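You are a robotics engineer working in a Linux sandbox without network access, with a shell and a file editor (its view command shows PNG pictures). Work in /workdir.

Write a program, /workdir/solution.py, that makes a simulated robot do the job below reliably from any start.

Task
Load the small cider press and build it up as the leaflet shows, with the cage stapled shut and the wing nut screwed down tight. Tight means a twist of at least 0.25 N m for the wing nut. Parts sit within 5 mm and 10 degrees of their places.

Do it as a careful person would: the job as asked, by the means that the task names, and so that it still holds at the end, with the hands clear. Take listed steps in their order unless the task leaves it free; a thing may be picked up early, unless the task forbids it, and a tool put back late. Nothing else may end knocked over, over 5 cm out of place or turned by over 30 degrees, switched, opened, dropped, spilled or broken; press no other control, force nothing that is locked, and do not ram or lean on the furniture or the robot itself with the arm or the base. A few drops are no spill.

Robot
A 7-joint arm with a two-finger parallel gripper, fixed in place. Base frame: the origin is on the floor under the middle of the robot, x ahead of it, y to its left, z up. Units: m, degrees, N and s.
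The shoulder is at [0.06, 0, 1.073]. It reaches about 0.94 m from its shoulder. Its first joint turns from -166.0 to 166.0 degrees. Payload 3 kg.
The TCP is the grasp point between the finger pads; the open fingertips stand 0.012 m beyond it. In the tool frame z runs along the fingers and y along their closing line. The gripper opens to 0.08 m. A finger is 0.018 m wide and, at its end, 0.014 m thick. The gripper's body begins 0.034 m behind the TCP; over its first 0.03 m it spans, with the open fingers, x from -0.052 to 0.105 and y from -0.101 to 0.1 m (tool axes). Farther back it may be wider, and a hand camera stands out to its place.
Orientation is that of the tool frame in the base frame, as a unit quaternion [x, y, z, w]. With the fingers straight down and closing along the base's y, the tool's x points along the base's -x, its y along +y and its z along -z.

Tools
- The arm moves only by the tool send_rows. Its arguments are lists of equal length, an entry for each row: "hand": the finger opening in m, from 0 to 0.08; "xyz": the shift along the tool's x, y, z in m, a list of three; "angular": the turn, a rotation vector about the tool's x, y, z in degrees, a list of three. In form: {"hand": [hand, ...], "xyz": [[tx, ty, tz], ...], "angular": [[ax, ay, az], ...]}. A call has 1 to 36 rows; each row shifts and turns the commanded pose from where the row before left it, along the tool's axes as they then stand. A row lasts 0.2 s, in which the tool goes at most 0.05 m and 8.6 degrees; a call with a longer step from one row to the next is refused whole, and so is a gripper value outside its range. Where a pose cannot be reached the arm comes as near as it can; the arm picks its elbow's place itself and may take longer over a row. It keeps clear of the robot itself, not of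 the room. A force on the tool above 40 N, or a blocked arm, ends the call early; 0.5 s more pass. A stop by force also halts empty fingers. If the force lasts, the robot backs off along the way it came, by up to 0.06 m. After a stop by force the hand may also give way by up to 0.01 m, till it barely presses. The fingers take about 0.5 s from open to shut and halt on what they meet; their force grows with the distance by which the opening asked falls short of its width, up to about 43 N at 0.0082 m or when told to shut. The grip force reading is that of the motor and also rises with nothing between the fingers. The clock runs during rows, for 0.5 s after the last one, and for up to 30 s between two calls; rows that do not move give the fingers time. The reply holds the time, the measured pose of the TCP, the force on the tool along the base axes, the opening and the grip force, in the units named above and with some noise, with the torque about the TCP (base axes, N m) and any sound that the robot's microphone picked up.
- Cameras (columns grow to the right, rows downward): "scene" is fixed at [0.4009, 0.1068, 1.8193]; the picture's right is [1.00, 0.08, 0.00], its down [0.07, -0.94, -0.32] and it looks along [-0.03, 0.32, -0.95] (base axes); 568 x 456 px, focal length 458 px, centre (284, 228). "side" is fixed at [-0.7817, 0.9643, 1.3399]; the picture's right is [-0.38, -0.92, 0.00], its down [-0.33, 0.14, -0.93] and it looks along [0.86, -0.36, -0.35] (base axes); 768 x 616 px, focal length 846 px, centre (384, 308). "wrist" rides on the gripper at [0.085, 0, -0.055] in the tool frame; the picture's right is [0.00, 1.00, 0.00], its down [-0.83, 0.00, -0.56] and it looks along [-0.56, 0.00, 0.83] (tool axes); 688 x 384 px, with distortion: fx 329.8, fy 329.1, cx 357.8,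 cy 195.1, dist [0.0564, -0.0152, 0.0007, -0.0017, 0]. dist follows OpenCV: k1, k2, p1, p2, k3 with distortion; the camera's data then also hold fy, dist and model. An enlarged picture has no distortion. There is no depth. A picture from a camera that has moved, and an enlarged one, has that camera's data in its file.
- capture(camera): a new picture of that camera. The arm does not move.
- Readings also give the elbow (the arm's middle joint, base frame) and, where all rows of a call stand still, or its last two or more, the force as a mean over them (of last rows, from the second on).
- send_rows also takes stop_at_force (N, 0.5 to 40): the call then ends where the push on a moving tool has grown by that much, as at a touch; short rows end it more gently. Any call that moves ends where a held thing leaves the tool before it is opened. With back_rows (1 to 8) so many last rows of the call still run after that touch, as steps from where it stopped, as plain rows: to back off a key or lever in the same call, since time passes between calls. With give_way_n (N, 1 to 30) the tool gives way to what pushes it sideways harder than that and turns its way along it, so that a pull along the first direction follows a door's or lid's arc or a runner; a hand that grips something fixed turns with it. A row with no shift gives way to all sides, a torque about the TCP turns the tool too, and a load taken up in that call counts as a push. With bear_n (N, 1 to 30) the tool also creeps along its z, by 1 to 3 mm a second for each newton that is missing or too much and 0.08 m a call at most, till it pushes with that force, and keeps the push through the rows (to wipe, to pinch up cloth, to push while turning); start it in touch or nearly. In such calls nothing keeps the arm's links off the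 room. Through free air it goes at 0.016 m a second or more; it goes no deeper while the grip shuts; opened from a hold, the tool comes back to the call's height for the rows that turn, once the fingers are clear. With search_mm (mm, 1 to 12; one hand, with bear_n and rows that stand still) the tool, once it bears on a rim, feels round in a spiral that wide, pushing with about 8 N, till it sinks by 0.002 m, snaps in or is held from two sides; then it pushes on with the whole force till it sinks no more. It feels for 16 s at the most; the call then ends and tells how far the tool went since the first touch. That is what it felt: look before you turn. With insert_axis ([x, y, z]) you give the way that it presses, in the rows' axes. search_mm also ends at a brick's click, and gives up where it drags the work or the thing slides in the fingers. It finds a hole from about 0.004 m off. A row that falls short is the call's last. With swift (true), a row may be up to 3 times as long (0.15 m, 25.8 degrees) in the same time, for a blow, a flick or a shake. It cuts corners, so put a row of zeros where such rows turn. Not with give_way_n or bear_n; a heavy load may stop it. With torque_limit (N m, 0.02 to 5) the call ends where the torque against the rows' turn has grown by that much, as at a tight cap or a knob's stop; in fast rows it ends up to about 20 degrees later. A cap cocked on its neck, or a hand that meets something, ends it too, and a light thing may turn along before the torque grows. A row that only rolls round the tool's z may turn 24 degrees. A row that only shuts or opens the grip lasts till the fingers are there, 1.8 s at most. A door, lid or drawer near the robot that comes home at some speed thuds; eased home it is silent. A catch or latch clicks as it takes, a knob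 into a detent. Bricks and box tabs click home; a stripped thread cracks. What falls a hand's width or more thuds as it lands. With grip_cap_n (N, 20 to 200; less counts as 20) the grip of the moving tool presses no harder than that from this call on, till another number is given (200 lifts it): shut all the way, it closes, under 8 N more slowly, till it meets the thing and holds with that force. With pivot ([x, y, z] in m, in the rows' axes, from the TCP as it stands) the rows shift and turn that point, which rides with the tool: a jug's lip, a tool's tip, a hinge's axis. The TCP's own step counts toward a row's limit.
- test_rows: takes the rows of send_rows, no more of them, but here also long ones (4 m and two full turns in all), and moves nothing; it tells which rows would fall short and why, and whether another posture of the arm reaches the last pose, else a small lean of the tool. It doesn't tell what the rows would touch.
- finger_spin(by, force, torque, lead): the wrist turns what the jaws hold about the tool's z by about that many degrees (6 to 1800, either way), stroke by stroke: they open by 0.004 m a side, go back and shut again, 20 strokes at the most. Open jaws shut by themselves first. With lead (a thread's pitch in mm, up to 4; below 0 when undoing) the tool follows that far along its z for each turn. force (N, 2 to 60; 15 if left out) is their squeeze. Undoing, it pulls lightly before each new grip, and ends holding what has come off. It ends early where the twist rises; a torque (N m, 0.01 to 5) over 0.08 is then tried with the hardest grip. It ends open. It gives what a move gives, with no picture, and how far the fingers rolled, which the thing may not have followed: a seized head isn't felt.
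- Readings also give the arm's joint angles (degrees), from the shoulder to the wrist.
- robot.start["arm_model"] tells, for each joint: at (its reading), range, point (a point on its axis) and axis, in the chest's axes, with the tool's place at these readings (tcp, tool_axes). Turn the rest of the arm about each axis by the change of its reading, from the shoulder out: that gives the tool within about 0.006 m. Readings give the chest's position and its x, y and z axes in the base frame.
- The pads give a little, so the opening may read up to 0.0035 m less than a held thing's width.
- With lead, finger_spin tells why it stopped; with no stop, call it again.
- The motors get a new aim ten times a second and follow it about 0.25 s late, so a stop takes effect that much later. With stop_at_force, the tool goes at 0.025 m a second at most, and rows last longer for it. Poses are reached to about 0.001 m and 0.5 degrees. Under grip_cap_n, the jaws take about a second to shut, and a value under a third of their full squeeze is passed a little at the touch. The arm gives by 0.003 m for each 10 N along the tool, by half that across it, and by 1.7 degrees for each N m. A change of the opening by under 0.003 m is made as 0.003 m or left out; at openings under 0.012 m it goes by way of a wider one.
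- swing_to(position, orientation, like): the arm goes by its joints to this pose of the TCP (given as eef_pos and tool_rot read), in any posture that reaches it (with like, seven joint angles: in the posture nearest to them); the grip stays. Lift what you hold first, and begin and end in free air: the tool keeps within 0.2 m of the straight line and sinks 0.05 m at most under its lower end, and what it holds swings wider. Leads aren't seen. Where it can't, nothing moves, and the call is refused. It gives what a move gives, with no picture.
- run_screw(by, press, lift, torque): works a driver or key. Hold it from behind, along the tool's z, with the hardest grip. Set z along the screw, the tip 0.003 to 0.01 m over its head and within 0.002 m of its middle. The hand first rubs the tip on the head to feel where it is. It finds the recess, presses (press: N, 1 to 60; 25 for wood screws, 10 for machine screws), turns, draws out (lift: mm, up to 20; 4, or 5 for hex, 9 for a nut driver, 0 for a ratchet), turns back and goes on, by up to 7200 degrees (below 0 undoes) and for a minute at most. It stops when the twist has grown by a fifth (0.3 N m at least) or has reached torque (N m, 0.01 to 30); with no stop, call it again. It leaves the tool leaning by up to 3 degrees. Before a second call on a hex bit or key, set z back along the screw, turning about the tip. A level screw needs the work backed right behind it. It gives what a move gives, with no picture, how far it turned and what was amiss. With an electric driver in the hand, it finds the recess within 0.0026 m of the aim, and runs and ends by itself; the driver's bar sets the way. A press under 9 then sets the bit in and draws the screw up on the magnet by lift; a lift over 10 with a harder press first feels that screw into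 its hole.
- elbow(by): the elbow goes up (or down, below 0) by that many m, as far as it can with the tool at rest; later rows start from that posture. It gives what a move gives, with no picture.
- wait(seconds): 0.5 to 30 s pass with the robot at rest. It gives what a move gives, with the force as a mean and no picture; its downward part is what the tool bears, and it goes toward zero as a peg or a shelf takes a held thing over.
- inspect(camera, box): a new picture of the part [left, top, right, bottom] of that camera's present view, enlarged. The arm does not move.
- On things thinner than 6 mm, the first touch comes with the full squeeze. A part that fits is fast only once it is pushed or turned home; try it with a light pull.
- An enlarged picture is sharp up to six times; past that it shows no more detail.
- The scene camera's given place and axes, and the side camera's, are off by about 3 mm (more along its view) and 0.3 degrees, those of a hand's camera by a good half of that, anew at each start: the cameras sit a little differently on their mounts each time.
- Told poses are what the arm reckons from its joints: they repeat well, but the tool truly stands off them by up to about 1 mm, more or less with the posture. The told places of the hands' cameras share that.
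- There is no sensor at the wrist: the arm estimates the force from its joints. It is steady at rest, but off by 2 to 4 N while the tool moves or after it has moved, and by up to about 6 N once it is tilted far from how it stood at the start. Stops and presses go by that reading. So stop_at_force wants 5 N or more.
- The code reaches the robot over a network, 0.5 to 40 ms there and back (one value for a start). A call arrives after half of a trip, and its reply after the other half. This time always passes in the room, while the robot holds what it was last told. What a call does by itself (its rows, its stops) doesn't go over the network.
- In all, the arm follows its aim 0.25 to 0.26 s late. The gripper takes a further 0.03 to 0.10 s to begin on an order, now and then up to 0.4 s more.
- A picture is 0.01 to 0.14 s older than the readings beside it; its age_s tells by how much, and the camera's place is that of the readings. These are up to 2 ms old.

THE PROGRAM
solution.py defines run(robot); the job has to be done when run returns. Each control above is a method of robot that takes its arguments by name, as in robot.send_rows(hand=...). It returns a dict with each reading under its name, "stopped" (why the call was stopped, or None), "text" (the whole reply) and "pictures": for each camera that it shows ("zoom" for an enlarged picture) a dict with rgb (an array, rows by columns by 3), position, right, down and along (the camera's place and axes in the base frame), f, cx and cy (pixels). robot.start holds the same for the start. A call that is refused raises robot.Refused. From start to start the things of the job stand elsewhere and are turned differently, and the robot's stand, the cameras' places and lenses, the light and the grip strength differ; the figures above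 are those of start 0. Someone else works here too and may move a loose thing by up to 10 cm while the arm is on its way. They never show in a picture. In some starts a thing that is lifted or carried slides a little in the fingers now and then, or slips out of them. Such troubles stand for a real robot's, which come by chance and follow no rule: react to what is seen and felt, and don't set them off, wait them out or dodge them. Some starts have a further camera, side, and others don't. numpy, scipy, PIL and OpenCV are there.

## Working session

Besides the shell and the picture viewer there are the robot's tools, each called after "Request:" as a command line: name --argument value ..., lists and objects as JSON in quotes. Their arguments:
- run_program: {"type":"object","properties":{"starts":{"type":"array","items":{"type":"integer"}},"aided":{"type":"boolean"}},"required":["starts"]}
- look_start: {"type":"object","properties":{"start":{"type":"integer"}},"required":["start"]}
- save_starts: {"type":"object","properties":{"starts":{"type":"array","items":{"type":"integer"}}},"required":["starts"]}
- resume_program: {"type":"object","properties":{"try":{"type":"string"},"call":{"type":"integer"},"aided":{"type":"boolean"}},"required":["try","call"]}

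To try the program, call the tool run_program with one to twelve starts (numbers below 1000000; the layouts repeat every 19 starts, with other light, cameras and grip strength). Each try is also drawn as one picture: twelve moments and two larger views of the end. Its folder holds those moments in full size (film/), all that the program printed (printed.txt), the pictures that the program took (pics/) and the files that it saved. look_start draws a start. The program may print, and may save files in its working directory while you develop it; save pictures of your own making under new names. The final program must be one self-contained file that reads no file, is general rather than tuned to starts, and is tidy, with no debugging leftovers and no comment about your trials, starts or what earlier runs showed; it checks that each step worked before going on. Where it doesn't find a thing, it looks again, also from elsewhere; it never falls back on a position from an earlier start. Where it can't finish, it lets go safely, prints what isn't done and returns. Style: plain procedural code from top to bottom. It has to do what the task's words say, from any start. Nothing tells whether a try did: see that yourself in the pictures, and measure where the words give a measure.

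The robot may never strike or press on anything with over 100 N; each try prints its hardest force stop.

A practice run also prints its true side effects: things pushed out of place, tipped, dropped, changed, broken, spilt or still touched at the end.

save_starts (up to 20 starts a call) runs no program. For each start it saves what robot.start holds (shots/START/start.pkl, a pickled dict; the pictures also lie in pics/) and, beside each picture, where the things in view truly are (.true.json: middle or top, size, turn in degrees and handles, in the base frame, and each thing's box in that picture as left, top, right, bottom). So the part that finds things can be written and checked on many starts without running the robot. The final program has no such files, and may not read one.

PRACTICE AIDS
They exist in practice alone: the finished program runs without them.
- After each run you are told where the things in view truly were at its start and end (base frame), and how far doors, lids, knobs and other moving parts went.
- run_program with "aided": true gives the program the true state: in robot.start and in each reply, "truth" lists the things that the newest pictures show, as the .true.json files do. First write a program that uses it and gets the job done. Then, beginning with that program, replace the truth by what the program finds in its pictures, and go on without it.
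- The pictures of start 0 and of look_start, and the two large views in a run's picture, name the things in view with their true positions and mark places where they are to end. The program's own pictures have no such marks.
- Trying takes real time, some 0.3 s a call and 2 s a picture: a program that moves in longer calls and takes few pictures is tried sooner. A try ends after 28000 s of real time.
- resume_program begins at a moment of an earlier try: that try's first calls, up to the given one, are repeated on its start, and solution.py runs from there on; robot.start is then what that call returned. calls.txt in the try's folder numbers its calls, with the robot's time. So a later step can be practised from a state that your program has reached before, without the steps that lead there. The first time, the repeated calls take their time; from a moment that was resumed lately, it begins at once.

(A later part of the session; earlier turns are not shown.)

```bash
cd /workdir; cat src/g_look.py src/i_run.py
```

```text
# ---------------------------------------------------------------- looking

LOOSE = ('plate', 'bundle', 'bundle', 'holder', 'board', 'board', 'cage', 'cage', 'block', 'block', 'nut', 'staple', 'staple')


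def require(done, what):
    if not done:
        raise RuntimeError(what)


def scene_aim(w):
    lens = w['lens']['scene']
    return lens['position'] + lens['along'] * (BENCH - lens['position'][2]) / lens['along'][2]


def park(w):
    """Take the arm out of the scene camera's view of the bench."""
    middle = bearing(w['chain'], scene_aim(w))[0]
    azimuth = middle - 100 * (1 if middle > 0 else -1)
    return travel(w, tool_pose(apply(shift(*w['chain']['points'][0]) @ turn(z=azimuth), [0.42, 0, 0.08]), azimuth + 180))


def look_at(w, point, distance, choices):
    """Aim the wrist camera at a point, by the first of some (yaw from the robot's line, lean) that it can reach."""
    for yaw, lean in choices:
        tool = tool_pose([0, 0, 0], bearing(w['chain'], point)[0] + yaw, lean)
        tool[:3, 3] = point - apply(tool @ w['mount'], [0, 0, distance])
        if posture(w['chain'], tool) is not None and clearance(gripper(tool, 0.08), obstacles_of(w)) > 0.017 and travel(w, tool):
            return True
    return False


def staples_in(holder):
    return [holder @ shift(0, y * MM, 26 * MM) for y in (-28, 28)]


def measure_press(w):
    """Look at the press from three sides, to place it exactly and to learn how the wrist camera sits."""
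    shape, press, views = SHAPES['press'], w['press']['pose'], []
    for yaw in (90, 180, 270):
        if look_at(w, apply(press, [0, 0, 0.08]), 0.33, [(yaw, 15), (yaw, 0), (yaw + 0.3 * (180 - yaw), 0)]):
            views.append(wrist_view(w, apply(press, shape['corners'])))
    require(len(views) > 1, 'the press cannot be looked at')
    press = match_edges(views[1], shape, [press], shifts_within(0.018, MM))[0]
    w['mount_error']['wrist'], press = calibrate(views, press)
    require(min(edge_support(view, shape, press) for view in views) > 0.5, 'the press is not where it was seen')
    correction = shift(*(press - w['press']['pose'])[:3, 3])
    told = camera_pose(w['lens']['scene'])
    w['mount_error']['scene'] = inverse(told) @ correction @ told
    for thing in w['things']:
        thing['pose'] = correction @ thing['pose']
    w['press']['pose'] = press


def bench_view(w):
    park(w)
    return scene_view(w, scene_aim(w) + level(circle(0.62), 0))


def survey(w):
    """Find the press, the leaflet and the parts."""
    for yaw in (180, 90, 270):
        view = bench_view(w)
        press = find_press(view, w['chain'], scene_aim(w), 0.5)
        if press is None and look_at(w, scene_aim(w), 0.55, product([yaw], (15, 0, 30))):
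            press = find_press(wrist_view(w), w['chain'], scene_aim(w), 0.5)
        if press is not None:
            break
    require(press is not None, 'the press is not to be seen')
    w.update(press=dict(kind='press', pose=press), edge=find_edge(view, press))
    w['things'] = [w['press'], dict(kind='leaflet', pose=find_leaflet(view, press)[1])]
    find_missing(w, view, press[:3, 3], 0.62, 0.3, False)
    w['bench'] = cv2.convexHull(np.float32(np.vstack([apply(pose, shape['corners']) for shape, pose in obstacles_of(w)])[:, :2]))
    measure_press(w)


def others_in_view(w, thing):
    """All that may hide a thing, with what the hand holds."""
    return obstacles_of(w, [thing]) + (carried(w, w['tool'])[3:] if thing is not w['held'] else [])


def perched(thing):
    """Whether a part has fallen and come to rest on other things."""
    return bool(thing.get('fell') and not thing.get('placed') and lowest([body(thing)]) > 0.004)


def search_perched(w, view, kind, centre, others):
    """Where a part most likely rests on other things about a centre, at the press or away from it: (evidence, pose)."""
    at_press = np.linalg.norm((centre - w['press']['pose'][:3, 3])[:2]) < 0.09
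    heights = [PLACES[kind][1] + above for above in (4, 26, -22) if PLACES[kind][1] + above > FLOOR] if at_press else [12]
    return max((search(view, kind, centre, 0.11, others, ASLANT + DOWNS[kind], height * MM) for height in heights), key=lambda f: f[0])


def refit(w, view, thing, reach=0.008):
    """Place a thing anew if the picture shows it near its last place. Returns how well it does, or 0.

    One that fell may lean on something or lie on top of it.
    """
    shape, others = SHAPES[thing['kind']], others_in_view(w, thing)
    centre = shift(*middle_of(thing))
    turned = [centre @ turn(z=angle) @ inverse(centre) @ thing['pose'] for angle in (-6, -3, 0, 3, 6)]
    poses = [thing['pose'], *match_edges(view, shape, turned, shifts_within(reach, max(MM, reach / 14)), others, 2)]
    poses = [fit(view, shape, pose, others) for pose in poses]
    marks = [(edge_support(view, shape, pose, others), pose) for pose in poses]
    for pose in poses if thing.get('fell') and not thing.get('placed') else []:
        pose = fit(view, shape, pose, others, PERCHED)
        pose = raised(pose, max(0, -lowest([(shape, pose)])))
        marks.append((edge_support(view, shape, pose, others) - 0.08 * (not perched(thing)), pose))
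    mark, pose = max(marks, key=lambda f: f[0] - 0.15 * (apart(f[1], thing['pose'])[0] > 0.015))
    if mark < 0.45:
        return 0
    thing['pose'] = pose
    return mark


def shows(w, view, thing, least):
    """Whether a picture shows a thing, in shape and colour, close to where it is thought to be. It is placed anew if so."""
    return bool(refit(w, view, thing)) and evidence(view, thing['kind'], thing['pose'], others_in_view(w, thing)) > least


def find_near(w, view, thing):
    """Place a loose thing by a wrist picture, also if it has been moved. One that isn't in it is marked as lost.

    One that fell may lie otherwise than it seemed to from afar. How a block lies is left for the fingers to tell.
    """
    kind, last, others = thing['kind'], thing['pose'], others_in_view(w, thing)
    centre, mark = middle_of(thing), refit(w, view, thing, 0.008 if in_press(w, thing) else 0.025)
    if mark < (0.8 if thing.get('fell') else 0.7) and (perched(thing) or on_bench(w, thing)):
        downs = [UPRIGHT, *DOWNS.get(kind, [])] if thing.get('fell') and kind != 'block' else [down_of(thing)]
        found, pose = search_perched(w, view, kind, centre, others) if perched(thing) else search(view, kind, centre, 0.14, others, downs)
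        if found > max(0.5, evidence(view, kind, thing['pose'], others) + 0.1):
            thing['pose'], mark = pose, found
    if kind == 'plate':
        thing['pose'] = thing['pose'] @ turn(z=-yaw_of(inverse(last) @ thing['pose']) * (abs(last[2, 2]) > 0.9))
    thing['lost'] = not mark or (mark < 0.8 and evidence(view, kind, thing['pose'], others) < 0.2)
    if thing['lost'] and kind == 'staple' and not (on_bench(w, thing) or in_press(w, thing)):
        for other in loose(w, ['holder', 'staple']):
            other['lost'] = True
    return not thing['lost']


def missing_kinds(w):
    kinds = list(LOOSE)
    for thing in w['things']:
        if thing['kind'] in kinds:
            kinds.remove(thing['kind'])
    return kinds


def find_missing(w, view, centre, reach, least=0.5, fallen_too=True):
    """Add the missing things that a picture shows: on the bench about a centre, in the staples' holder, or in the press."""
    w['things'] += find_parts(view, [kind for kind in missing_kinds(w) if kind != 'staple'], centre, reach, obstacles_of(w), least, fallen_too)
    seats = [('staple', pose) for holder in loose(w, ['holder']) for pose in staples_in(holder['pose'])]
    if view['camera'] == 'wrist':
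        seats += [(kind, place) for kind in [k for k in ORDER if free_places(w, k)][:1] for place in free_places(w, kind)]
    for kind, seat in seats:
        thing = dict(kind=kind, pose=seat)
        taken = any(np.linalg.norm(middle_of(other) - middle_of(thing)) < 0.012 for other in loose(w, [kind]))
        if kind in missing_kinds(w) and not taken and shows(w, view, thing, 0.35):
            w['things'].append(dict(thing, fell=in_press(w, thing), placed=kind != 'nut' and in_press(w, thing) and sits_at(thing, seat)))
    if fallen_too and 'holder' not in missing_kinds(w):
        w['things'] += find_parts(view, [kind for kind in missing_kinds(w) if kind == 'staple'], centre, reach, obstacles_of(w), least, True)


def forget(w, things):
    w['things'] = [thing for thing in w['things'] if not any(thing is other for other in things)]


def look_from(w, point, yaw):
    """A wrist picture of a point from about one side, or None where the arm can't get there."""
    return wrist_view(w) if look_at(w, point, 0.3, product((yaw, yaw + 40, yaw - 40), (15, 0, -15))) else None


def confirm_finds(w, yaw):
    """Look from other sides at the things that were only faintly seen, and forget those that don't show again."""
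    for thing in [thing for thing in w['things'] if thing.pop('doubtful', False)]:
        views = (look_from(w, middle_of(thing), yaw + angle) for angle in (90, -90))
        if not any(view and find_near(w, view, thing) and (refit(w, view, thing) > 0.78 or shows(w, view, thing, 0.4)) for view in views):
            forget(w, [thing])


def look_over(w, point, yaw, least=0.5):
    """Look for the missing things about a point with the wrist camera. One that fell may have pushed its neighbours."""
    view = look_from(w, point, yaw) if missing_kinds(w) else None
    if view:
        near = [thing for thing in loose(w) if on_bench(w, thing) and np.linalg.norm(middle_of(thing) - point) < 0.1]
        forget(w, [thing for thing in near if not refit(w, view, thing, 0.025)])
        find_missing(w, view, point, 0.2, least)
        confirm_finds(w, yaw)


def look_on_top(w, kind, point):
    """Look from three sides for a part that may have landed on other things about a point, and take the best that is seen."""
    best = 0.55, None
    for yaw in (180, 90, 270):
        view = look_from(w, point, yaw) if best[0] < 0.8 else None
        if view:
            best = max(best, search_perched(w, view, kind, point, obstacles_of(w)), key=lambda f: f[0])
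    if best[1] is not None:
        w['things'].append(dict(kind=kind, pose=best[1], fell=True))


def look_everywhere(w, yaw, least):
    """Look for the missing things with the scene camera, then all over the bench with the wrist camera."""
    if missing_kinds(w):
        find_missing(w, bench_view(w), w['press']['pose'][:3, 3], 0.62, least)
        confirm_finds(w, yaw + 90)
    for x, y in product((0, 0.3, -0.3), (0, -0.2, 0.2)):
        look_over(w, apply(w['press']['pose'], [x, y, 0]), yaw, max(least, 0.4))


def look_round(w):
    """Look for what is lost or missing: where it was, all over the bench, on top of other things, and once more for a fainter likeness."""
    lost = [thing for thing in w['things'] if thing.get('lost')]
    rise(w, max(0.01, BENCH + 0.16 - w['aim'][2, 3]))
    forget(w, lost)
    for yaw, thing in product((180, 270, 90), lost[:2]):
        look_over(w, middle_of(thing), yaw)
    look_everywhere(w, 180, 0.5)
    for kind, last in [(thing['kind'], middle_of(thing)) for thing in lost if thing['kind'] in ORDER]:
        for point in (apply(w['press']['pose'], [0, 0, PLACES[kind][1] * MM]), last):
            if kind in missing_kinds(w):
                look_on_top(w, kind, point)
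    look_everywhere(w, 90, 0.3)


def see_hold(w, view):
    """Find how the held part sits in the fingers. Returns whether the picture shows it there.

    Its distance from the camera is the least sure, so that is left as it was unless it has clearly changed, as when the part sinks.
    """
    held, tool = w['held'], view['tool']
    shape, last = SHAPES[held['kind']], tool @ held['in_hand']
    poses = [last]
    for _ in range(2):
        poses = [fit_motion(view, [(shape, pose)], tool, (5, 0.7, 5, 1.5, 8, 2)) @ pose for pose in poses]
        mark, best = max(((edge_support(view, shape, pose), pose) for pose in poses), key=lambda f: f[0] - apart(f[1], last)[1] / 150)
        if mark > 0.7:
            break
        slides = shifts_within(0.012, 1.5 * MM)[:, [0, 2, 1]] @ tool[:3, :3].T
        poses = [best, *match_edges(view, shape, [tool @ turn(y=angle) @ held['in_hand'] for angle in range(-24, 25, 4)], slides, count=4),
                 *match_edges(view, shape, [last], slides)]
    steady = fit_motion(view, [(shape, last)], tool @ turn(y=-50), (5, 0.7, 0.03, 1.5, 8, 2)) @ last
    sunk = apply(steady, shape['middle'])[2] - apply(best, shape['middle'])[2] > 0.002
    if apart(steady @ inverse(held['in_hand']), tool)[0] < 0.0018 and edge_support(view, shape, steady) > mark - (0.04 if sunk else 0.15):
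        best = steady
    if mark > 0.4:
        held['in_hand'] = inverse(tool) @ best
    return mark > 0.4


def see_press(w, view, kind=None):
    """Move the press, with all that is in it, to where this picture shows it: the arm's own error differs with its posture.

    Then the parts of a kind in it, if one is given, are placed one by one.
    """
    group = [thing for thing in w['things'] if thing is w['press'] or thing.get('placed')]
    motion = fit_motion(view, [body(thing) for thing in group], w['press']['pose'], (0.5, 0.5, 0.01, 0.01, 0.01, 0.01),
                        carried(w, w['tool'])[3:], (1.5, 1, 0.7, 0.5))
    for thing in group:
        thing['pose'] = motion @ thing['pose']
    for thing in group:
        if thing['kind'] == kind:
            thing['pose'] = fit(view, *body(thing), others_in_view(w, thing), (0.5, 0.5, 0.01, 0.01, 0.01, 0.5), (1.5, 1, 0.7, 0.5))


def sits_at(thing, place):
    middle = apply(place, SHAPES[thing['kind']]['middle'])
    turned = abs(wrap(yaw_of(thing['pose']) - yaw_of(place))) * (thing['kind'] != 'plate')
    most, angle = dict(bundle=(0.0055, 6), cage=(0.003, 2), staple=(0.0036, 8)).get(thing['kind'], (0.0036, 6))  # a bundle has yet to be pushed home
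    return np.linalg.norm(middle_of(thing) - middle) < most and turned < angle


# ---------------------------------------------------------------- the job

def shift_part(w, pick, spot=None):
    """Pick a part up and put it into the press, or at a spot on the bench if one is given or the press won't take it."""
    thing, origin = pick['thing'], pick['thing']['pose']
    if not pick_up(w, pick) or (spot is None and put_in_press(w)):
        return
    thing['moves'] = thing.get('moves', 0) + 1
    if spot is not None and put_on_bench(w, spot):
        return
    spot = spot_on_bench(w, thing, present_grasp(w)) if on_bench(w, thing) or thing['kind'] != 'staple' else None
    require(put_on_bench(w, origin if spot is None else spot), f"a {thing['kind']} cannot be set down")


def move_aside(w, thing, most=np.inf):
    """Move a part to where it is better taken from, if there is a pick that costs no more than most. Returns whether there is."""
    for _ in range(4):
        pick = best_pick(w, thing, 1.5)
        if not pick or pick['cost'] > most:
            break
        spot = spot_on_bench(w, thing, pick['grasp'])
        if spot is not None:
            shift_part(w, pick, spot)
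            return True
        pick['grasp']['cost'] += 2
    return False


def free_part(w, thing):
    """Bring a part that cannot go straight into the press into the open, or else its neighbours away from it. Returns whether there is a way."""
    distances = [(np.linalg.norm(middle_of(other) - middle_of(thing)), other) for other in loose(w) if other is not thing and on_bench(w, other)]
    near = [other for distance, other in sorted(distances, key=lambda d: d[0]) if distance < 0.16 and other.get('moves', 0) < 2]
    return move_aside(w, thing) or slide_out(w, thing) or any(move_aside(w, other) for other in near)


def next_step(w, kind):
    """Do one thing towards putting a part of this kind into the press. One that has fallen goes first, as it may be in the way."""
    for thing in loose(w, ORDER[3:]) if kind in ORDER[:2] else []:
        near = np.linalg.norm((middle_of(thing) - w['press']['pose'][:3, 3])[:2]) < 0.33
        if near and not best_pick(built_up_to(w, thing['kind']), thing, 8) and move_aside(w, thing):
            return
    things, places = [thing for thing in loose(w, [kind]) if thing.get('fell')] or loose(w, [kind]), free_places(w, kind)
    if kind == 'nut' and np.linalg.norm(middle_of(things[0]) - apply(places[0], SHAPES['nut']['middle'])) < 0.012:
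        screw_down(w, things[0])
        return
    pick = plan_direct(w, things, places, TIPS if kind == 'staple' else TIPS[:1])
    if pick and kind != 'staple' and pick['cost'] > 3 and not pick['thing'].get('moves'):
        needless = pick['cost'] - min([cost for cost, _ in best_placings(w, pick['thing'], places)], default=np.inf)
        if needless > 2.5 and move_aside(w, pick['thing'], needless - 2):
            return
    if pick:
        shift_part(w, pick)
    else:
        things.sort(key=lambda thing: thing.get('moves', 0))
        if not any(free_part(w, thing) for thing in things if kind != 'staple' or fallen(thing) or thing.get('fell')):
            w['doubts'] += 1
            require(w['doubts'] < 4, f'no {kind} can be reached')
            for thing in things:
                thing['lost'] = True


def build(w):
    for kind in ORDER:
        for _ in range(20):
            if missing_kinds(w) or any(thing.get('lost') for thing in w['things']):
                look_round(w)
            if not free_places(w, kind):
                break
            require(kind not in missing_kinds(w), f'a {kind} is not to be found')
            next_step(w, kind)
        require(not free_places(w, kind), f'a {kind} is not in its place')


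def new_world(robot):
    start = robot.start
    w = dict(robot=robot, chain=arm_chain(start), lens=start['pictures'], things=[], grasps={}, held=None, opening=0.08, doubts=0, dropped=False,
             mount_error=dict(scene=np.eye(4), wrist=np.eye(4)))
    read_arm(w, start)
    w.update(aim=w['tool'], mount=inverse(w['tool']) @ camera_pose(start['pictures']['wrist']))
    return w


def stand_clear(w):
    """Set down what the hand may still hold, and take the hand up."""
    if holding(w):
        spot = spot_on_bench(w, w['held'], present_grasp(w))
        if spot is None or not put_on_bench(w, spot):
            move(w, [raised(w['aim'], BENCH - w['aim'][2, 3])], 0.005, stop_at_force=8)
            if holding(w):
                let_go(w)
    elif w['opening'] == 0:
        set_fingers(w, release_opening(w['width']))
    rise(w, max(0.01, BENCH + 0.3 - w['aim'][2, 3]))


def run(robot):
    w = new_world(robot)
    try:
        survey(w)
        build(w)
        print('The press is built up and the wing nut is tight.')
    except Exception as trouble:  # whatever ends the job, the hand is left empty and clear
        left = [kind for kind in ORDER if sum(thing['kind'] == kind and bool(thing.get('placed')) for thing in w['things']) < COUNTS[kind]]
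        print(f"Not done: {trouble}. Still to be fitted: {', '.join(left)}.")
    stand_clear(w)
```

```bash
cd /workdir; cat src/f_plan.py
```

```text
# ---------------------------------------------------------------- choosing grasps

ORDER = ('bundle', 'cage', 'staple', 'board', 'block', 'plate', 'nut')

# Where the parts go in the press: x and z in mm; a second one goes opposite the first.
PLACES = dict(bundle=(0, FLOOR), cage=(0, FLOOR), staple=(EYE_X, FLOOR + EYE_TOP), board=(0, FLOOR + 62),
              block=(19.1, FLOOR + 94), plate=(0, FLOOR + 114), nut=(0, FLOOR + 145))
COUNTS = dict(bundle=2, cage=2, staple=2, board=2, block=2, plate=1, nut=1)

# The way into the press, as offsets (mm) from the place. The hand stops at the first and looks, and goes straight down from the last.
# A cage half pushes its bundle home, and comes down well clear of the tray's rib.
WAYS_IN = dict(
    bundle=[(0, 6, 28), (0, 3, 14), (0, 0, 9)],
    cage=[(0, 7, 24), (0, 5, 16), (0, -3, 15), (0, -3, 7), (0, 2, 6.5)],
    staple=[(0, 0, 30), (0, 0, 24)],
    board=[(0, 4, 42), (0, 0, 34)],
    block=[(0, 0, 16), (0, 0, 9)],
    plate=[(0, 0, 57), (0, 0, 51)],
    nut=[(0, 0, 22), (0, 0, 16)])

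# Where the fingers can hold a part: the point (mm), the direction of the pads' faces, the width (mm) and a cost.
HOLDS = dict(
    bundle=[((0, 31, 52), 0, 46, 0)] + [((x, 30.5, 56), 0, 45, 0.3) for x in (-19, 19)],
    cage=[((*spun(np.array([0, 61.2]), a), 86), a, 9, abs(a) / 40) for a in SLAT_ANGLES[1:-1]],
    staple=[((0, 0, 16), 0, 28, 0), ((0, 0, 22.5), 90, 10, 0.5)],
    board=[((x, 25, 32), 0, 14, abs(x) / 50) for x in (-32, -19.3, 0, 19.3, 32)] + [((0, 25, 44.7), 90, 16, 3)],
    block=[((0, y, 19.5), 90, 18, abs(y) / 50) for y in (-38, -30, -21, 0, 21, 30, 38)],
    plate=[((0, 0, 22.5), a, 28, 0) for a in range(0, 180, 20)],
    nut=[((0, 0, 16), 0, 26, 0), ((0, 0, 19), 90, 58, 1.5)])
# The same for a part that has fallen over: a point between the pads (mm), the line that they close along, and the width (mm).
PINCHES = dict(
    bundle=[((x, y, 31), (0, 0, 1), 61) for x, y in ((-33, 33), (33, 33), (-33, 19), (33, 19), (0, 42), (0, 18))],
    cage=[((*spun(np.array([0, 61.2]), a), z), (*spun(np.array([0, 1]), a), 0), 8) for a in SLAT_ANGLES[[0, -1]] for z in (38, 52)]
    + [((x, 11, 78.6), (0, 0, 1), 13) for x in (-79, 79)],
    staple=[((0, 0, 15), (0, 1, 0), 28), ((0, 4, 18), (1, 0, 0), 10)],
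    board=[((x, 30, 6), (0, 1, 0), 47) for x in (-15, 0, 15)] + [((0, 49, 6), (0, 0, 1), 12)]
    + [((0, 36.5, 18.3), (0, 0.68, -0.73), 51)],
    block=[((0, y, z), line, width) for y in (-39, -27, 27, 39) for z, line, width in ((19.5, (1, 0, 0), 18), (10, (0, 0, 1), 20))],
    plate=[((0, 0, 4), (*line, 0), 56) for line in circle(1, corners=12)[:6]] + [((0, 20, 4), (0, 0, 1), 8)],
    nut=[((0, 0, 19), (*spun(np.array([1, 0]), a), 0), 58) for a in (0, 12, -12)] + [((x, 0, 19), (0, 0, 1), 22) for x in (-23, 23)])
# Each part's centre of mass (mm), and the ways of lying (see DOWNS) from which it is more easily righted than from the others.
BALANCE = dict(bundle=(0, 28, 31), cage=(0, 38, 48), staple=(0, 0, 10), board=(0, 26, 11.7), block=(0, 0, 10), plate=(0, 0, 7), nut=(0, 0, 12.5))
HANDIER = dict(cage=[(0, 1, 0)], staple=[(1, 0, 0), (-1, 0, 0)], board=[(0, -0.92, 0.4)], block=[(0, 1, 0), (0, -1, 0)],
               nut=[(0.3, 1, 0), (-0.3, 1, 0)])
BOARD_TILT = (0, -0.79, -0.62)  # a board is let go so that it is balanced on the bench and on the lower finger, which is then drawn out
DRAW_BACK = 0.06  # how far the fingers go back from a part that is to roll over
NO_BETTER = 10  # the cost of setting a fallen part down as it lay
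LEANS = (0, 9, -9, 17, -17, 24, -24, 31, -31, 38, -38, 45, -45, 52, 60)
TIPS = [(0, angle) for angle in (0, 4, -4, 8, -8, 12, -12)]
TURNS = [(angle, 0) for angle in (0, 20, -20, 35, -35, 48, -48, 58, -58)]
# Ways to slide a part: where the fingers go (0 is behind it, more is on its top), and their yaw from its way and their lean.
SLIDES = [*product([0], range(0, 360, 30), (0, 20, 40, -17, -28)), *product((0.85, 0.7, 0.55, 0.3), (0, 30, -30), (0, -17, -28)),
          *product((0.85, 0.7, 0.55, 0.3), (180, 150, 210), (20, 40))]
FIRST_ROLL, LAST_ROLL = -135, 45  # of the last joint, in screwing


def places_of(w, kind):
    x, z = PLACES[kind]
    return [w['press']['pose'] @ turn(z=180 * side) @ shift(x * MM, 0, z * MM) for side in range(COUNTS[kind])]


def free_places(w, kind):
    taken = [middle_of(thing) for thing in w['things'] if thing['kind'] == kind and thing.get('placed')]
    return [place for place in places_of(w, kind)
            if all(np.linalg.norm(apply(place, SHAPES[kind]['middle']) - point) > 0.015 for point in taken)]


def loose(w, kinds=ORDER):
    return [thing for thing in w['things'] if thing['kind'] in kinds and not thing.get('placed')]


def in_press(w, thing):
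    return np.linalg.norm((middle_of(thing) - w['press']['pose'][:3, 3])[:2]) < 0.082


def on_bench(w, thing):
    return not in_press(w, thing) and (thing['kind'] != 'staple' or fallen(thing) or bool(thing.get('fell')))


def twins(kind, pose):
    """The poses in which a part does the same in the press."""
    return [pose @ turn(z=angle) for angle in range(0, 360, 30 if kind in ('plate', 'nut') else SYMMETRY.get(kind, 360))]


def upright_grasps(kind):
    """The grasps of a standing part, in its frame. A long part should be seen along its longer side."""
    standing = resting(kind, UPRIGHT)
    for (point, yaw, width, cost), flip, lean in product(HOLDS[kind], (0, 180), LEANS):
        pose = tool_pose(np.array(point) * MM, yaw + flip, lean)
        behind = max(0, (pose[:3, 3] - SHAPES[kind]['middle']) @ turn(z=yaw + flip)[:3, 0]) * dict(cage=1, block=0.2).get(kind, 0)
        yield dict(pose=pose, width=width * MM, lean=lean, pinch=False, spares=((0.014, 0), (0.006, 0.6)), release=standing, settled=standing,
                   later=0, cost=cost + abs(lean) / 70 + 0.15 * (lean < 0) + behind / 0.008)


def bench_room(tool, opening):
    """How much the hand at a pose has to spare above the bench."""
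    return min(lowest([(HAND, tool)]) - 0.006, lowest(fingers(tool, opening)) - 0.0008)


def comes_to_rest(kind, downs):
    """For each direction of a part's frame that points down as it is let go, the one that does once it has rolled to rest."""
    arms = SHAPES[kind]['corners'] - np.array(BALANCE[kind]) * MM
    for _ in range(200):
        foot = arms[(downs @ arms.T).argmax(1)]
        downs = unit(downs - 0.02 * unit(foot - downs * (foot * downs).sum(1, keepdims=True)))
    return downs


def better_attitudes(kind, down):
    """The ways to let a fallen part go so that it surely comes upright, or at least lies handier than it does.

    Returns the directions that point down as it is let go, those that do at rest, and the costs. The first leaves it as it is.
    """
    aims = unit(np.array([UPRIGHT, *HANDIER.get(kind, [])], float))
    handy = (aims @ down).max() > 0.85
    aims = aims[:0 if kind == 'bundle' else 1 if handy else None]
    heights, angles = np.linspace(-1, 1, 2000), 2.39996 * np.arange(2000)
    downs = np.vstack([aims, np.c_[np.sqrt(1 - heights ** 2)[:, None] * np.c_[np.cos(angles), np.sin(angles)], heights]])
    rests, found = comes_to_rest(kind, downs), [(down, down, NO_BETTER)]
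    for number, aim in enumerate(aims):
        tilts = downs[(downs @ downs[rests @ aim < 0.95].T).max(1) < np.cos(0.13)]
        if number == 0 and kind == 'board':
            tilts = [unit(np.array(BOARD_TILT))] if handy else []
        found += [(new, aim, 2.0 * (number > 0) + np.linalg.norm(new - aim) * 2) for new in tilts]
    return map(np.array, zip(*found))


def roll_opening(kind, width):
    return width + (0.024 if kind == 'board' else 0.012)


def best_release(kind, pose, width, attitudes):
    """How best to set a fallen part down by a grasp: its pose as it is let go, its pose at rest, and the cost.

    Where the hand would meet the bench first, the part is let go a little above it. A bundle
    is stood on the bench's edge, for which its weight has to be well beyond the fingertips.
    """
    beyond = apply(inverse(pose), np.array(BALANCE[kind]) * MM)[2] - FINGER['high'][2]
    if kind == 'bundle' and beyond > 0.012:
        return resting(kind, UPRIGHT), resting(kind, UPRIGHT), max(0, 0.018 - beyond) / 0.004
    downs, aims, costs = attitudes
    depths = [(apply(frame, shape['corners']) @ downs.T).max(0)
              for shape, frame in [(SHAPES[kind], np.eye(4))] + gripper(pose, roll_opening(kind, width))]
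    falls = np.max([depths[0], depths[1] + 0.008, depths[2] + 0.004, depths[3] + 0.004], axis=0) - depths[0]
    leans = np.degrees(np.arccos(np.clip(downs @ pose[:3, 2], -1, 1)))
    costs = np.r_[costs[0], np.where((falls < 0.035) & (leans < 86), costs + falls / 0.015 + (leans / 60) ** 2, np.inf)[1:]]
    best = costs.argmin()
    release = resting(kind, downs[best])
    corners = apply(release, SHAPES[kind]['corners'])
    foot, aim = shift(*corners[corners[:, 2].argmin()]), release[:3, :3] @ aims[best]
    settled = foot @ turn(*unit(np.cross(aim, UPRIGHT)) * np.degrees(np.arccos(min(1, -aim[2])))) @ inverse(foot) @ release
    settled[2, 3] -= apply(settled, SHAPES[kind]['corners'])[:, 2].min()
    return raised(release, falls[best] * (best > 0)), settled, costs[best]


def spare_openings(tool, width, part):
    """The (spare opening, cost) with which tilted fingers can come straight down round a part, the cheapest first."""
    found, hand_room = [], column_room([(HAND, tool)], [part], 0.001, 0.007)
    for spare, cost in ((0.014, 0), (0.026, 0.2), (0.006, 0.2)):
        room = column_room(fingers(tool, width + spare), [part], 0.001, 0.006)
        if min(room, hand_room) >= 0.001:
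            found.append((spare, cost + (0.006 - room) / 0.006 + (0.007 - hand_room) / 0.004))
    return sorted(found, key=lambda f: f[1])


def fallen_grasps(kind, down):
    """The grasps of a fallen part, each with the best way to set it down again."""
    lying, attitudes = raised(resting(kind, down), BENCH), list(better_attitudes(kind, down))
    for (point, line, width), flip, lean in product(PINCHES[kind], (1, -1), LEANS):
        point, line = apply(lying, np.array(point) * MM), flip * lying[:3, :3] @ unit(np.array(line))
        if abs(line[2]) < 0.45:
            tool = tool_pose(point, np.degrees(np.arctan2(line[0], -line[1]))) @ turn(x=-np.degrees(np.arcsin(line[2])))
            tool = tool @ shift(z=min(0, bench_room(tool @ turn(y=lean), width * MM + 0.008) - 0.0008) / -tool[2, 2]) @ turn(y=lean)
            x, _, z = apply(inverse(tool), point)
            spares = spare_openings(tool, width * MM, (SHAPES[kind], lying)) if abs(x) < 0.008 and z < 0.0095 else []
            if spares:
                pose = inverse(lying) @ tool
                release, settled, later = best_release(kind, pose, width * MM, attitudes)
                yield dict(pose=pose, width=width * MM, lean=lean, pinch=True, spares=spares, release=release, settled=settled, later=later,
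                           cost=abs(lean) / 140 + np.hypot(x, z) / 0.015 + (180 - tilt_of(pose)) / 60 * (kind in ('staple', 'block')))


def grasps_of(w, thing):
    """The grasps of a part as it lies, the cheapest first."""
    kind, key = thing['kind'], (thing['kind'], *down_of(thing).round(1) * fallen(thing))
    if key not in w['grasps']:
        grasps = fallen_grasps(kind, down_of(thing)) if fallen(thing) else upright_grasps(kind)
        grasps = [g for g in grasps if clearance(gripper(g['pose'], g['width'] + 0.005), [(SHAPES[kind], np.eye(4))]) > 0.0004]
        w['grasps'][key] = sorted(grasps, key=lambda grasp: grasp['cost'])
    return w['grasps'][key]


def column_room(bodies, obstacles, least, most):
    """The least gap, up to most, that some bodies have on a way straight up; it stops at one under the least."""
    for height in (0, 0.02, 0.05, 0.09, 0.01, 0.035, 0.07, 0.12):
        most = clearance([(shape, raised(pose, height)) for shape, pose in bodies], obstacles, most)
        if most < least:
            break
    return most


def tightness(w, tool, opening, obstacles, least=0.0006):
    """0 where the arm has ample room to come straight down to a pose, more where it has less, and infinite where it can't.

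    The fingers need the least room given.
    """
    if bench_room(tool, opening) < 0:
        return np.inf
    stretches = [wrist_distance(w['chain'], raised(tool, height)) for height in (0, 0.1, 0.2)]
    if max(stretches[:2]) > REACH:
        return np.inf
    hand_room = column_room([(HAND, tool)], obstacles, 0.003, 0.009)
    if hand_room < 0.003:
        return np.inf
    finger_room = column_room(fingers(tool, opening), obstacles, least, 0.003)
    joints = posture(w['chain'], tool)
    arm_room = 0 if joints is None else arm_clearance(w['chain'], joints, obstacles, 0.02)
    if finger_room < least or arm_room < 0.005:
        return np.inf
    above = posture(w['chain'], raised(tool, 0.07))
    if above is None or abs(above[6] - joints[6]) > 45:
        return np.inf
    return ((0.009 - hand_room) / 0.004 + (0.003 - finger_room) / 0.002 + max(0, 0.0006 - finger_room) / 0.0007 + (0.02 - arm_room) / 0.01
            + max(0, max(stretches) - 0.69) / 0.03 + max(0, 25 - joints[5]) / 12 + max(0, abs(joints[6] + 45) - 140) / 30)


def way_out(w, thing, pose, tool, width):
    """The level shift that a part needs before it can be lifted straight up, or None. One on the bench's edge is first brought in."""
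    if not on_bench(w, thing):
        return np.zeros(3)
    obstacles, part = obstacles_of(w, [thing]), [(SHAPES[thing['kind']], pose)]
    least = min(clearance([(part[0][0], raised(pose, 0.002))], obstacles, 0.002), 0.002) - 0.0005
    press, middle = w['press']['pose'], apply(pose, part[0][0]['middle'])
    if column_room([(part[0][0], raised(pose, 0.004))], obstacles, least, 0.002) < least:
        heading, lengths, otherwise = bearing_from(press, middle), (0.01, 0.02, 0.035), None
    elif apply(inverse(press), middle)[1] + w['edge'] < 0.045:
        heading, lengths, otherwise = yaw_of(press) + 90, (0.08, 0.06, 0.04), np.zeros(3)
    else:
        return np.zeros(3)
    for length, angle in product(lengths, (0, 40, -40, 80, -80)):
        aside = length * turn(z=heading + angle)[:3, 0]
        if max(wrist_distance(w['chain'], shift(*aside) @ raised(tool, height)) for height in (0, 0.1)) > REACH:
            continue
        ways = [[(shape, shift(*(share * aside + [0, 0, 0.002])) @ p) for shape, p in part + gripper(tool, width)] for share in (0.3, 0.65, 1)]
        if all(clearance(bodies, obstacles, 0.002) >= least for bodies in ways) and column_room(ways[-1], obstacles, 0.003, 0.003) >= 0.003:
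            return aside
    return otherwise


def bearing_from(pose, point):
    return np.degrees(np.arctan2(point[1] - pose[1, 3], point[0] - pose[0, 3]))


def gripped(thing, grasp, skew):
    """A part's pose once the fingers have closed on it, turning and tipping it by the two angles of the skew."""
    tool = thing['pose'] @ grasp['pose']
    tip = turn(*skew[1] * np.cross(tool[:3, 1], [0, 0, 1]))
    return shift(*tool[:3, 3]) @ turn(z=skew[0]) @ tip @ shift(*-tool[:3, 3]) @ thing['pose']


def tool_for(pick):
    tool = gripped(pick['thing'], pick['grasp'], pick['skew']) @ pick['grasp']['pose']
    return raised(tool, max(0, -bench_room(tool, pick['opening'])))


def cost_of_skew(skew):
    return abs(skew[0]) / 12 + abs(skew[1]) / 3


def pick_option(w, thing, grasp, skew=(0, 0)):
    """How to pick a part up by a grasp, or None."""
    tool = gripped(thing, grasp, skew) @ grasp['pose']
    if wrist_distance(w['chain'], tool) > REACH:
        return None
    pose, obstacles = gripped(thing, grasp, (skew[0], 0)), obstacles_of(w, [thing])
    angle = np.radians(abs(skew[0]) + abs(skew[1]))
    for spare, cost in grasp['spares']:
        opening = max(grasp['width'] / np.cos(angle) + 0.02 * np.tan(angle) + spare, 0.014)
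        if opening > 0.08 or clearance(gripper(tool, opening), [body(thing)], 0.002) < 0.0003:
            continue
        cost += tightness(w, tool, opening, obstacles) + cost_of_skew(skew)
        swept = [(SHAPES[thing['kind']], gripped(thing, grasp, (share * skew[0], 0))) for share in (0.33, 0.67, 1) if skew[0]]
        if np.isfinite(cost) and clearance(swept, obstacles, 0.002) >= 0.002:
            aside = way_out(w, thing, pose, tool, grasp['width'])
            if aside is not None:
                return dict(thing=thing, grasp=grasp, skew=skew, opening=opening, aside=aside, cost=cost + grasp['cost'])
    return None


def release_opening(width):
    return max(width + 0.004, 0.013)


def set_down_pose(w, kind, place):
    """Where a part is let go: a little off the tray's rib. The second bundle leaves room for a finger beside the first."""
    offset = dict(bundle=0.8, cage=0.7, board=0.5).get(kind, 0) * MM
    for first in w['things']:
        if kind == first['kind'] == 'bundle' and first.get('placed'):
            ends = apply(inverse(place) @ first['pose'], [[-0.025, 0, 0], [0.025, 0, 0]])
            offset = np.clip(0.0032 + ends[:, 1].max(), 0.001, 0.005)
    return place @ shift(y=offset)


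def cost_of_placing(w, thing, grasp, goal):
    """How tight it is to put a part at a goal in the press by a grasp. The fingers may just touch its neighbours as they open."""
    kind, obstacles, opening = thing['kind'], obstacles_of(w, [thing]), release_opening(grasp['width'])
    pose = set_down_pose(w, kind, goal)
    cost = tightness(w, pose @ grasp['pose'], opening, obstacles, -0.001)
    aside = pose @ shift(y=WAYS_IN[kind][0][1] * MM, z=min(WAYS_IN[kind][0][2], 25) * MM)
    return max(cost, tightness(w, aside @ grasp['pose'], grasp['width'], obstacles)) if np.isfinite(cost) else cost


def best_goal(w, thing, grasp, places, start):
    """The cheapest (cost, goal) at which a part, coming from the tool pose start, can be put into one of the places."""
    kind, best = thing['kind'], (np.inf, None)
    for goal in (twin for place in places for twin in twins(kind, place)):
        cost = cost_of_placing(w, thing, grasp, goal)
        if cost < best[0]:
            tool = set_down_pose(w, kind, goal) @ grasp['pose']
            turning = abs(state_of(w['chain'], tool, posture(w['chain'], tool))[3] - start[3]) / PER_DEGREE
            cost += turning / 600 + turning ** 2 * abs(grasp['lean']) / 1.5e6
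            best = min(best, (cost, goal), key=lambda b: b[0])
    return best


def plan_direct(w, things, places, skews=((0, 0),)):
    """The best way to take one of some parts straight to one of the places, or None."""
    best, choices = None, [(skew, grasp, thing) for thing in things for skew in skews[:1 if fallen(thing) else None]
                           for grasp in grasps_of(w, thing) if tilt_of(grasp['pose']) > 105]
    for skew, grasp, thing in sorted(choices, key=lambda c: cost_of_skew(c[0]) + c[1]['cost']):
        if best and grasp['cost'] + cost_of_skew(skew) + 0.3 >= best['cost']:
            break
        pick = pick_option(w, thing, grasp, skew)
        if pick and (best is None or pick['cost'] < best['cost']):
            tool = tool_for(pick)
            pick['cost'] += best_goal(w, thing, grasp, places, state_of(w['chain'], tool, posture(w['chain'], tool)))[0]
            if pick['cost'] < (best['cost'] if best else np.inf):
                best = pick
    return best


def best_pick(w, thing, enough=0.0):
    """The best way to pick a part up and set it down elsewhere, or None; the search ends at one that costs no more than enough."""
    best = None
    for skew, grasp in product(TURNS[:5] + TIPS[3:] if fallen(thing) else TIPS[:5] + TURNS[1:], grasps_of(w, thing)):
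        if best is None or enough < best['cost'] > grasp['cost'] + grasp['later'] + cost_of_skew(skew):
            pick = pick_option(w, thing, grasp, skew)
            if pick and (best is None or pick['cost'] + grasp['later'] < best['cost']):
                best = dict(pick, cost=pick['cost'] + grasp['later'])
    return best


def best_placings(w, thing, places):
    """The few cheapest (cost, grasp) for putting a part into the press, or for righting it, wherever it comes from."""
    found, goals = [], [twin for place in places for twin in twins(thing['kind'], place)[::3 if thing['kind'] in ('plate', 'nut') else 1]]
    for grasp in grasps_of(w, thing):
        if len(found) > 3 and grasp['cost'] > found[3][0]:
            break
        costs = [cost_of_placing(w, thing, grasp, goal) for goal in goals if tilt_of(grasp['pose']) > 105]
        cost = grasp['cost'] + min(*costs, np.inf, 3 + grasp['later'] if fallen(thing) and grasp['later'] < NO_BETTER else np.inf)
        if np.isfinite(cost):
            found = sorted(found + [(cost, grasp)], key=lambda f: f[0])
    return [(cost, grasp) for cost, grasp in found[:4] if cost < found[0][0] + 1]


def built_up_to(w, kind):
    """The world as it will be when it is the turn of a kind of part."""
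    done = ORDER[:ORDER.index(kind)]
    things = [thing for thing in w['things'] if thing['kind'] not in done]
    return dict(w, things=things + [dict(kind=k, pose=place, placed=True) for k in done for place in places_of(w, k)])


def hangs_over(tool):
    """Whether the hand at a pose reaches below the bench's top."""
    return lowest([(HAND, tool)]) < -0.04


def spot_at_edge(w, thing, grasp):
    """A free pose on the bench's front edge for a bundle that is held by its top and bottom, with the level hand beyond the edge; or None."""
    obstacles, best = obstacles_of(w, [thing]), (np.inf, None)
    for x, roll in product(np.arange(-0.55, 0.56, 0.025), (0, 180)):
        tool = w['press']['pose'] @ shift(x, -w['edge'] - 0.022, SHAPES['bundle']['middle'][2]) @ turn(x=-90) @ turn(z=roll)
        spot = tool @ inverse(grasp['pose'])
        room = clearance([(SHAPES['bundle'], spot)], obstacles, 0.07)
        if room > 0.035 and np.linalg.norm(apply(tool, [0, 0, -0.207])[:2]) > 0.4 and posture(w['chain'], tool) is not None:
            cost = tightness(w, raised(tool, 0.09), grasp['width'], obstacles) + (0.07 - room) / 0.02
            best = min(best, (cost + 2 * np.linalg.norm(tool[:3, 3] - middle_of(thing)), spot), key=lambda b: b[0])
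    return best[1]


def spot_on_bench(w, thing, grasp):
    """A free pose on the bench at which a part can be set down by a grasp, and from which it is well taken on; or None."""
    kind, shape, chain = thing['kind'], SHAPES[thing['kind']], w['chain']
    rest, settled = grasp['release'], grasp['settled']
    if hangs_over(raised(rest, BENCH) @ grasp['pose']):
        return spot_at_edge(w, thing, grasp)
    later, obstacles = built_up_to(w, kind), obstacles_of(w, [thing])
    later['things'] = [other for other in later['things'] if other is not thing]
    placings = best_placings(later, dict(kind=kind, pose=settled), free_places(w, kind))
    tool = w['tool'] if thing is w['held'] else thing['pose'] @ grasp['pose']
    yaw = twist_and_lean(tool)[0] - twist_and_lean(rest @ grasp['pose'])[0]
    choices = []
    for point in shifts_within(0.6, 0.035) + w['press']['pose'][:3, 3]:
        radius, from_press = bearing(chain, point)[1], np.linalg.norm(point - w['press']['pose'][:3, 3])
        if 0.42 < radius < 0.76 and from_press > 0.2 and cv2.pointPolygonTest(w['bench'], point[:2], True) > shape['radius'] - 0.02:
            cost = 3 * np.linalg.norm(point[:2] - tool[:2, 3]) + 4 * abs(radius - 0.58)
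            choices += [(cost + abs(wrap(angle)) / 200, shift(*point) @ turn(z=yaw + angle)) for angle in range(0, 360, 20)]
    best = np.inf, None
    for cost, spot in sorted(choices, key=lambda c: c[0]):
        if cost > best[0] - 1:
            break
        room = clearance([(shape, spot @ settled)], obstacles, 0.06 if grasp['pinch'] else 0.035)
        if room >= 0.035:
            tools = [spot @ rest @ grasp['pose'] @ shift(z=-back) for back in (0, DRAW_BACK)[:1 + grasp['pinch']]]
            cost += max(tightness(w, tool, grasp['width'] + 0.006, obstacles) for tool in tools) + grasp['pinch'] * (0.06 - room) / 0.02
            if cost < best[0]:
                picks = [(placing - g['cost'], pick_option(later, dict(kind=kind, pose=spot @ settled), g)) for placing, g in placings]
                cost += min([placing + pick['cost'] - placings[0][0] for placing, pick in picks if pick], default=np.inf)
                best = min(best, (cost, spot @ rest), key=lambda c: c[0])
    return best[1]


def behind_part(thing, tool, along):
    """The tool, with shut fingers, moved to just behind a part and close above the bench."""
    tool = shift(*-(SHAPES[thing['kind']]['radius'] + 0.04) * along) @ raised(tool, 0.003 - lowest(fingers(tool, 0)))
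    for _ in range(8):
        tool = shift(*(clearance(fingers(tool, 0), [body(thing)]) - 0.006) * along) @ tool
    return tool


def upon_part(thing, tool, along, share):
    """The same with the fingertips on the part, a share of the way to its front; None where they find no low, level face there."""
    shape, corners = SHAPES[thing['kind']], apply(thing['pose'], SHAPES[thing['kind']]['corners'])
    front = corners[corners @ along > (corners @ along).max() - 0.002].mean(0)
    tool = shift(*share * (front - tool[:3, 3])[:2], corners[:, 2].max() - BENCH - lowest(fingers(tool, 0))) @ tool
    for _ in range(8):
        tool = raised(tool, -min(clearance(fingers(tool, 0), [body(thing)]), lowest(fingers(tool, 0))))
    tips = np.vstack([apply(pose, finger['probes']) for finger, pose in fingers(tool, 0)])
    tips = tips[tips[:, 2] < tips[:, 2].min() + 0.0003]
    gaps = [gap_to_points(shape, apply(inverse(thing['pose']), tips + ahead * along), 0.002) for ahead in (0, 0.003)]
    return raised(tool, 0.002) if max(gaps) < 0.001 and 0.004 < tips[0, 2] - BENCH < 0.04 else None


def open_ends(w, thing, along):
    """The (cost, length) of the ways along which a part can slide in a direction: the more in the open it ends, the cheaper."""
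    shape, obstacles, middle = SHAPES[thing['kind']], obstacles_of(w, [thing]), middle_of(thing)
    least, ends = clearance([(shape, raised(thing['pose'], 0.002))], obstacles, 0.004) - 0.001, []
    nearest = min(0.12, np.linalg.norm((middle - w['press']['pose'][:3, 3])[:2]) - 0.003)
    for steps in range(1, 17):
        way = 0.01 * steps * along
        part, (x, y, _) = [(shape, shift(*way) @ raised(thing['pose'], 0.002))], apply(inverse(w['press']['pose']), middle + way)
        if y + w['edge'] < shape['radius'] + 0.02 or np.hypot(x, y) < nearest or clearance(part, obstacles, 0.004) < least:
            break
        if steps % 2 == 0 and steps > 2:
            crowding, far = 0.12 - column_room(part, obstacles, 0, 0.12), max(0, bearing(w['chain'], middle + way)[1] - 0.68)
            ends.append((crowding / 0.015 + far / 0.01 + steps / 8, 0.01 * steps))
    return ends


def plan_slide(w, thing):
    """How to slide a part that is hemmed in, or too far off, into the open with the shut fingers, or None.

    They push it from behind, or draw it by its top. Gives the tool's first pose, its shift, and whether it is drawn.
    """
    obstacles, best = obstacles_of(w, [thing]), (np.inf, None)
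    ends = {heading: open_ends(w, thing, turn(z=heading)[:3, 0]) for heading in range(0, 360, 15)}
    headings = sorted(filter(ends.get, ends), key=lambda heading: min(ends[heading]))
    for heading, (share, yaw, lean) in product(headings, SLIDES):
        along, cost = turn(z=heading)[:3, 0], abs(lean) / 40 + (yaw % 180 > 0) + (share > 0)
        if cost + min(ends[heading])[0] + 0.5 >= best[0]:
            continue
        tool = tool_pose(middle_of(thing), heading + yaw, lean)
        tool = upon_part(thing, tool, along, share) if share else behind_part(thing, tool, along)
        if tool is None or clearance([(HAND, shift(*0.012 * along) @ tool)], [body(thing)]) < 0.003:
            continue
        tight = tightness(w, tool, 0, obstacles + [body(thing)])
        for end_cost, length in ends[heading]:
            if cost + tight + min(ends[heading])[0] < best[0]:
                tight = max(tight, tightness(w, shift(*length * along) @ tool, 0, obstacles))
                best = min(best, (cost + tight + end_cost, (tool, (length + 0.006) * along, share > 0)), key=lambda b: b[0])
    return best[1]
```

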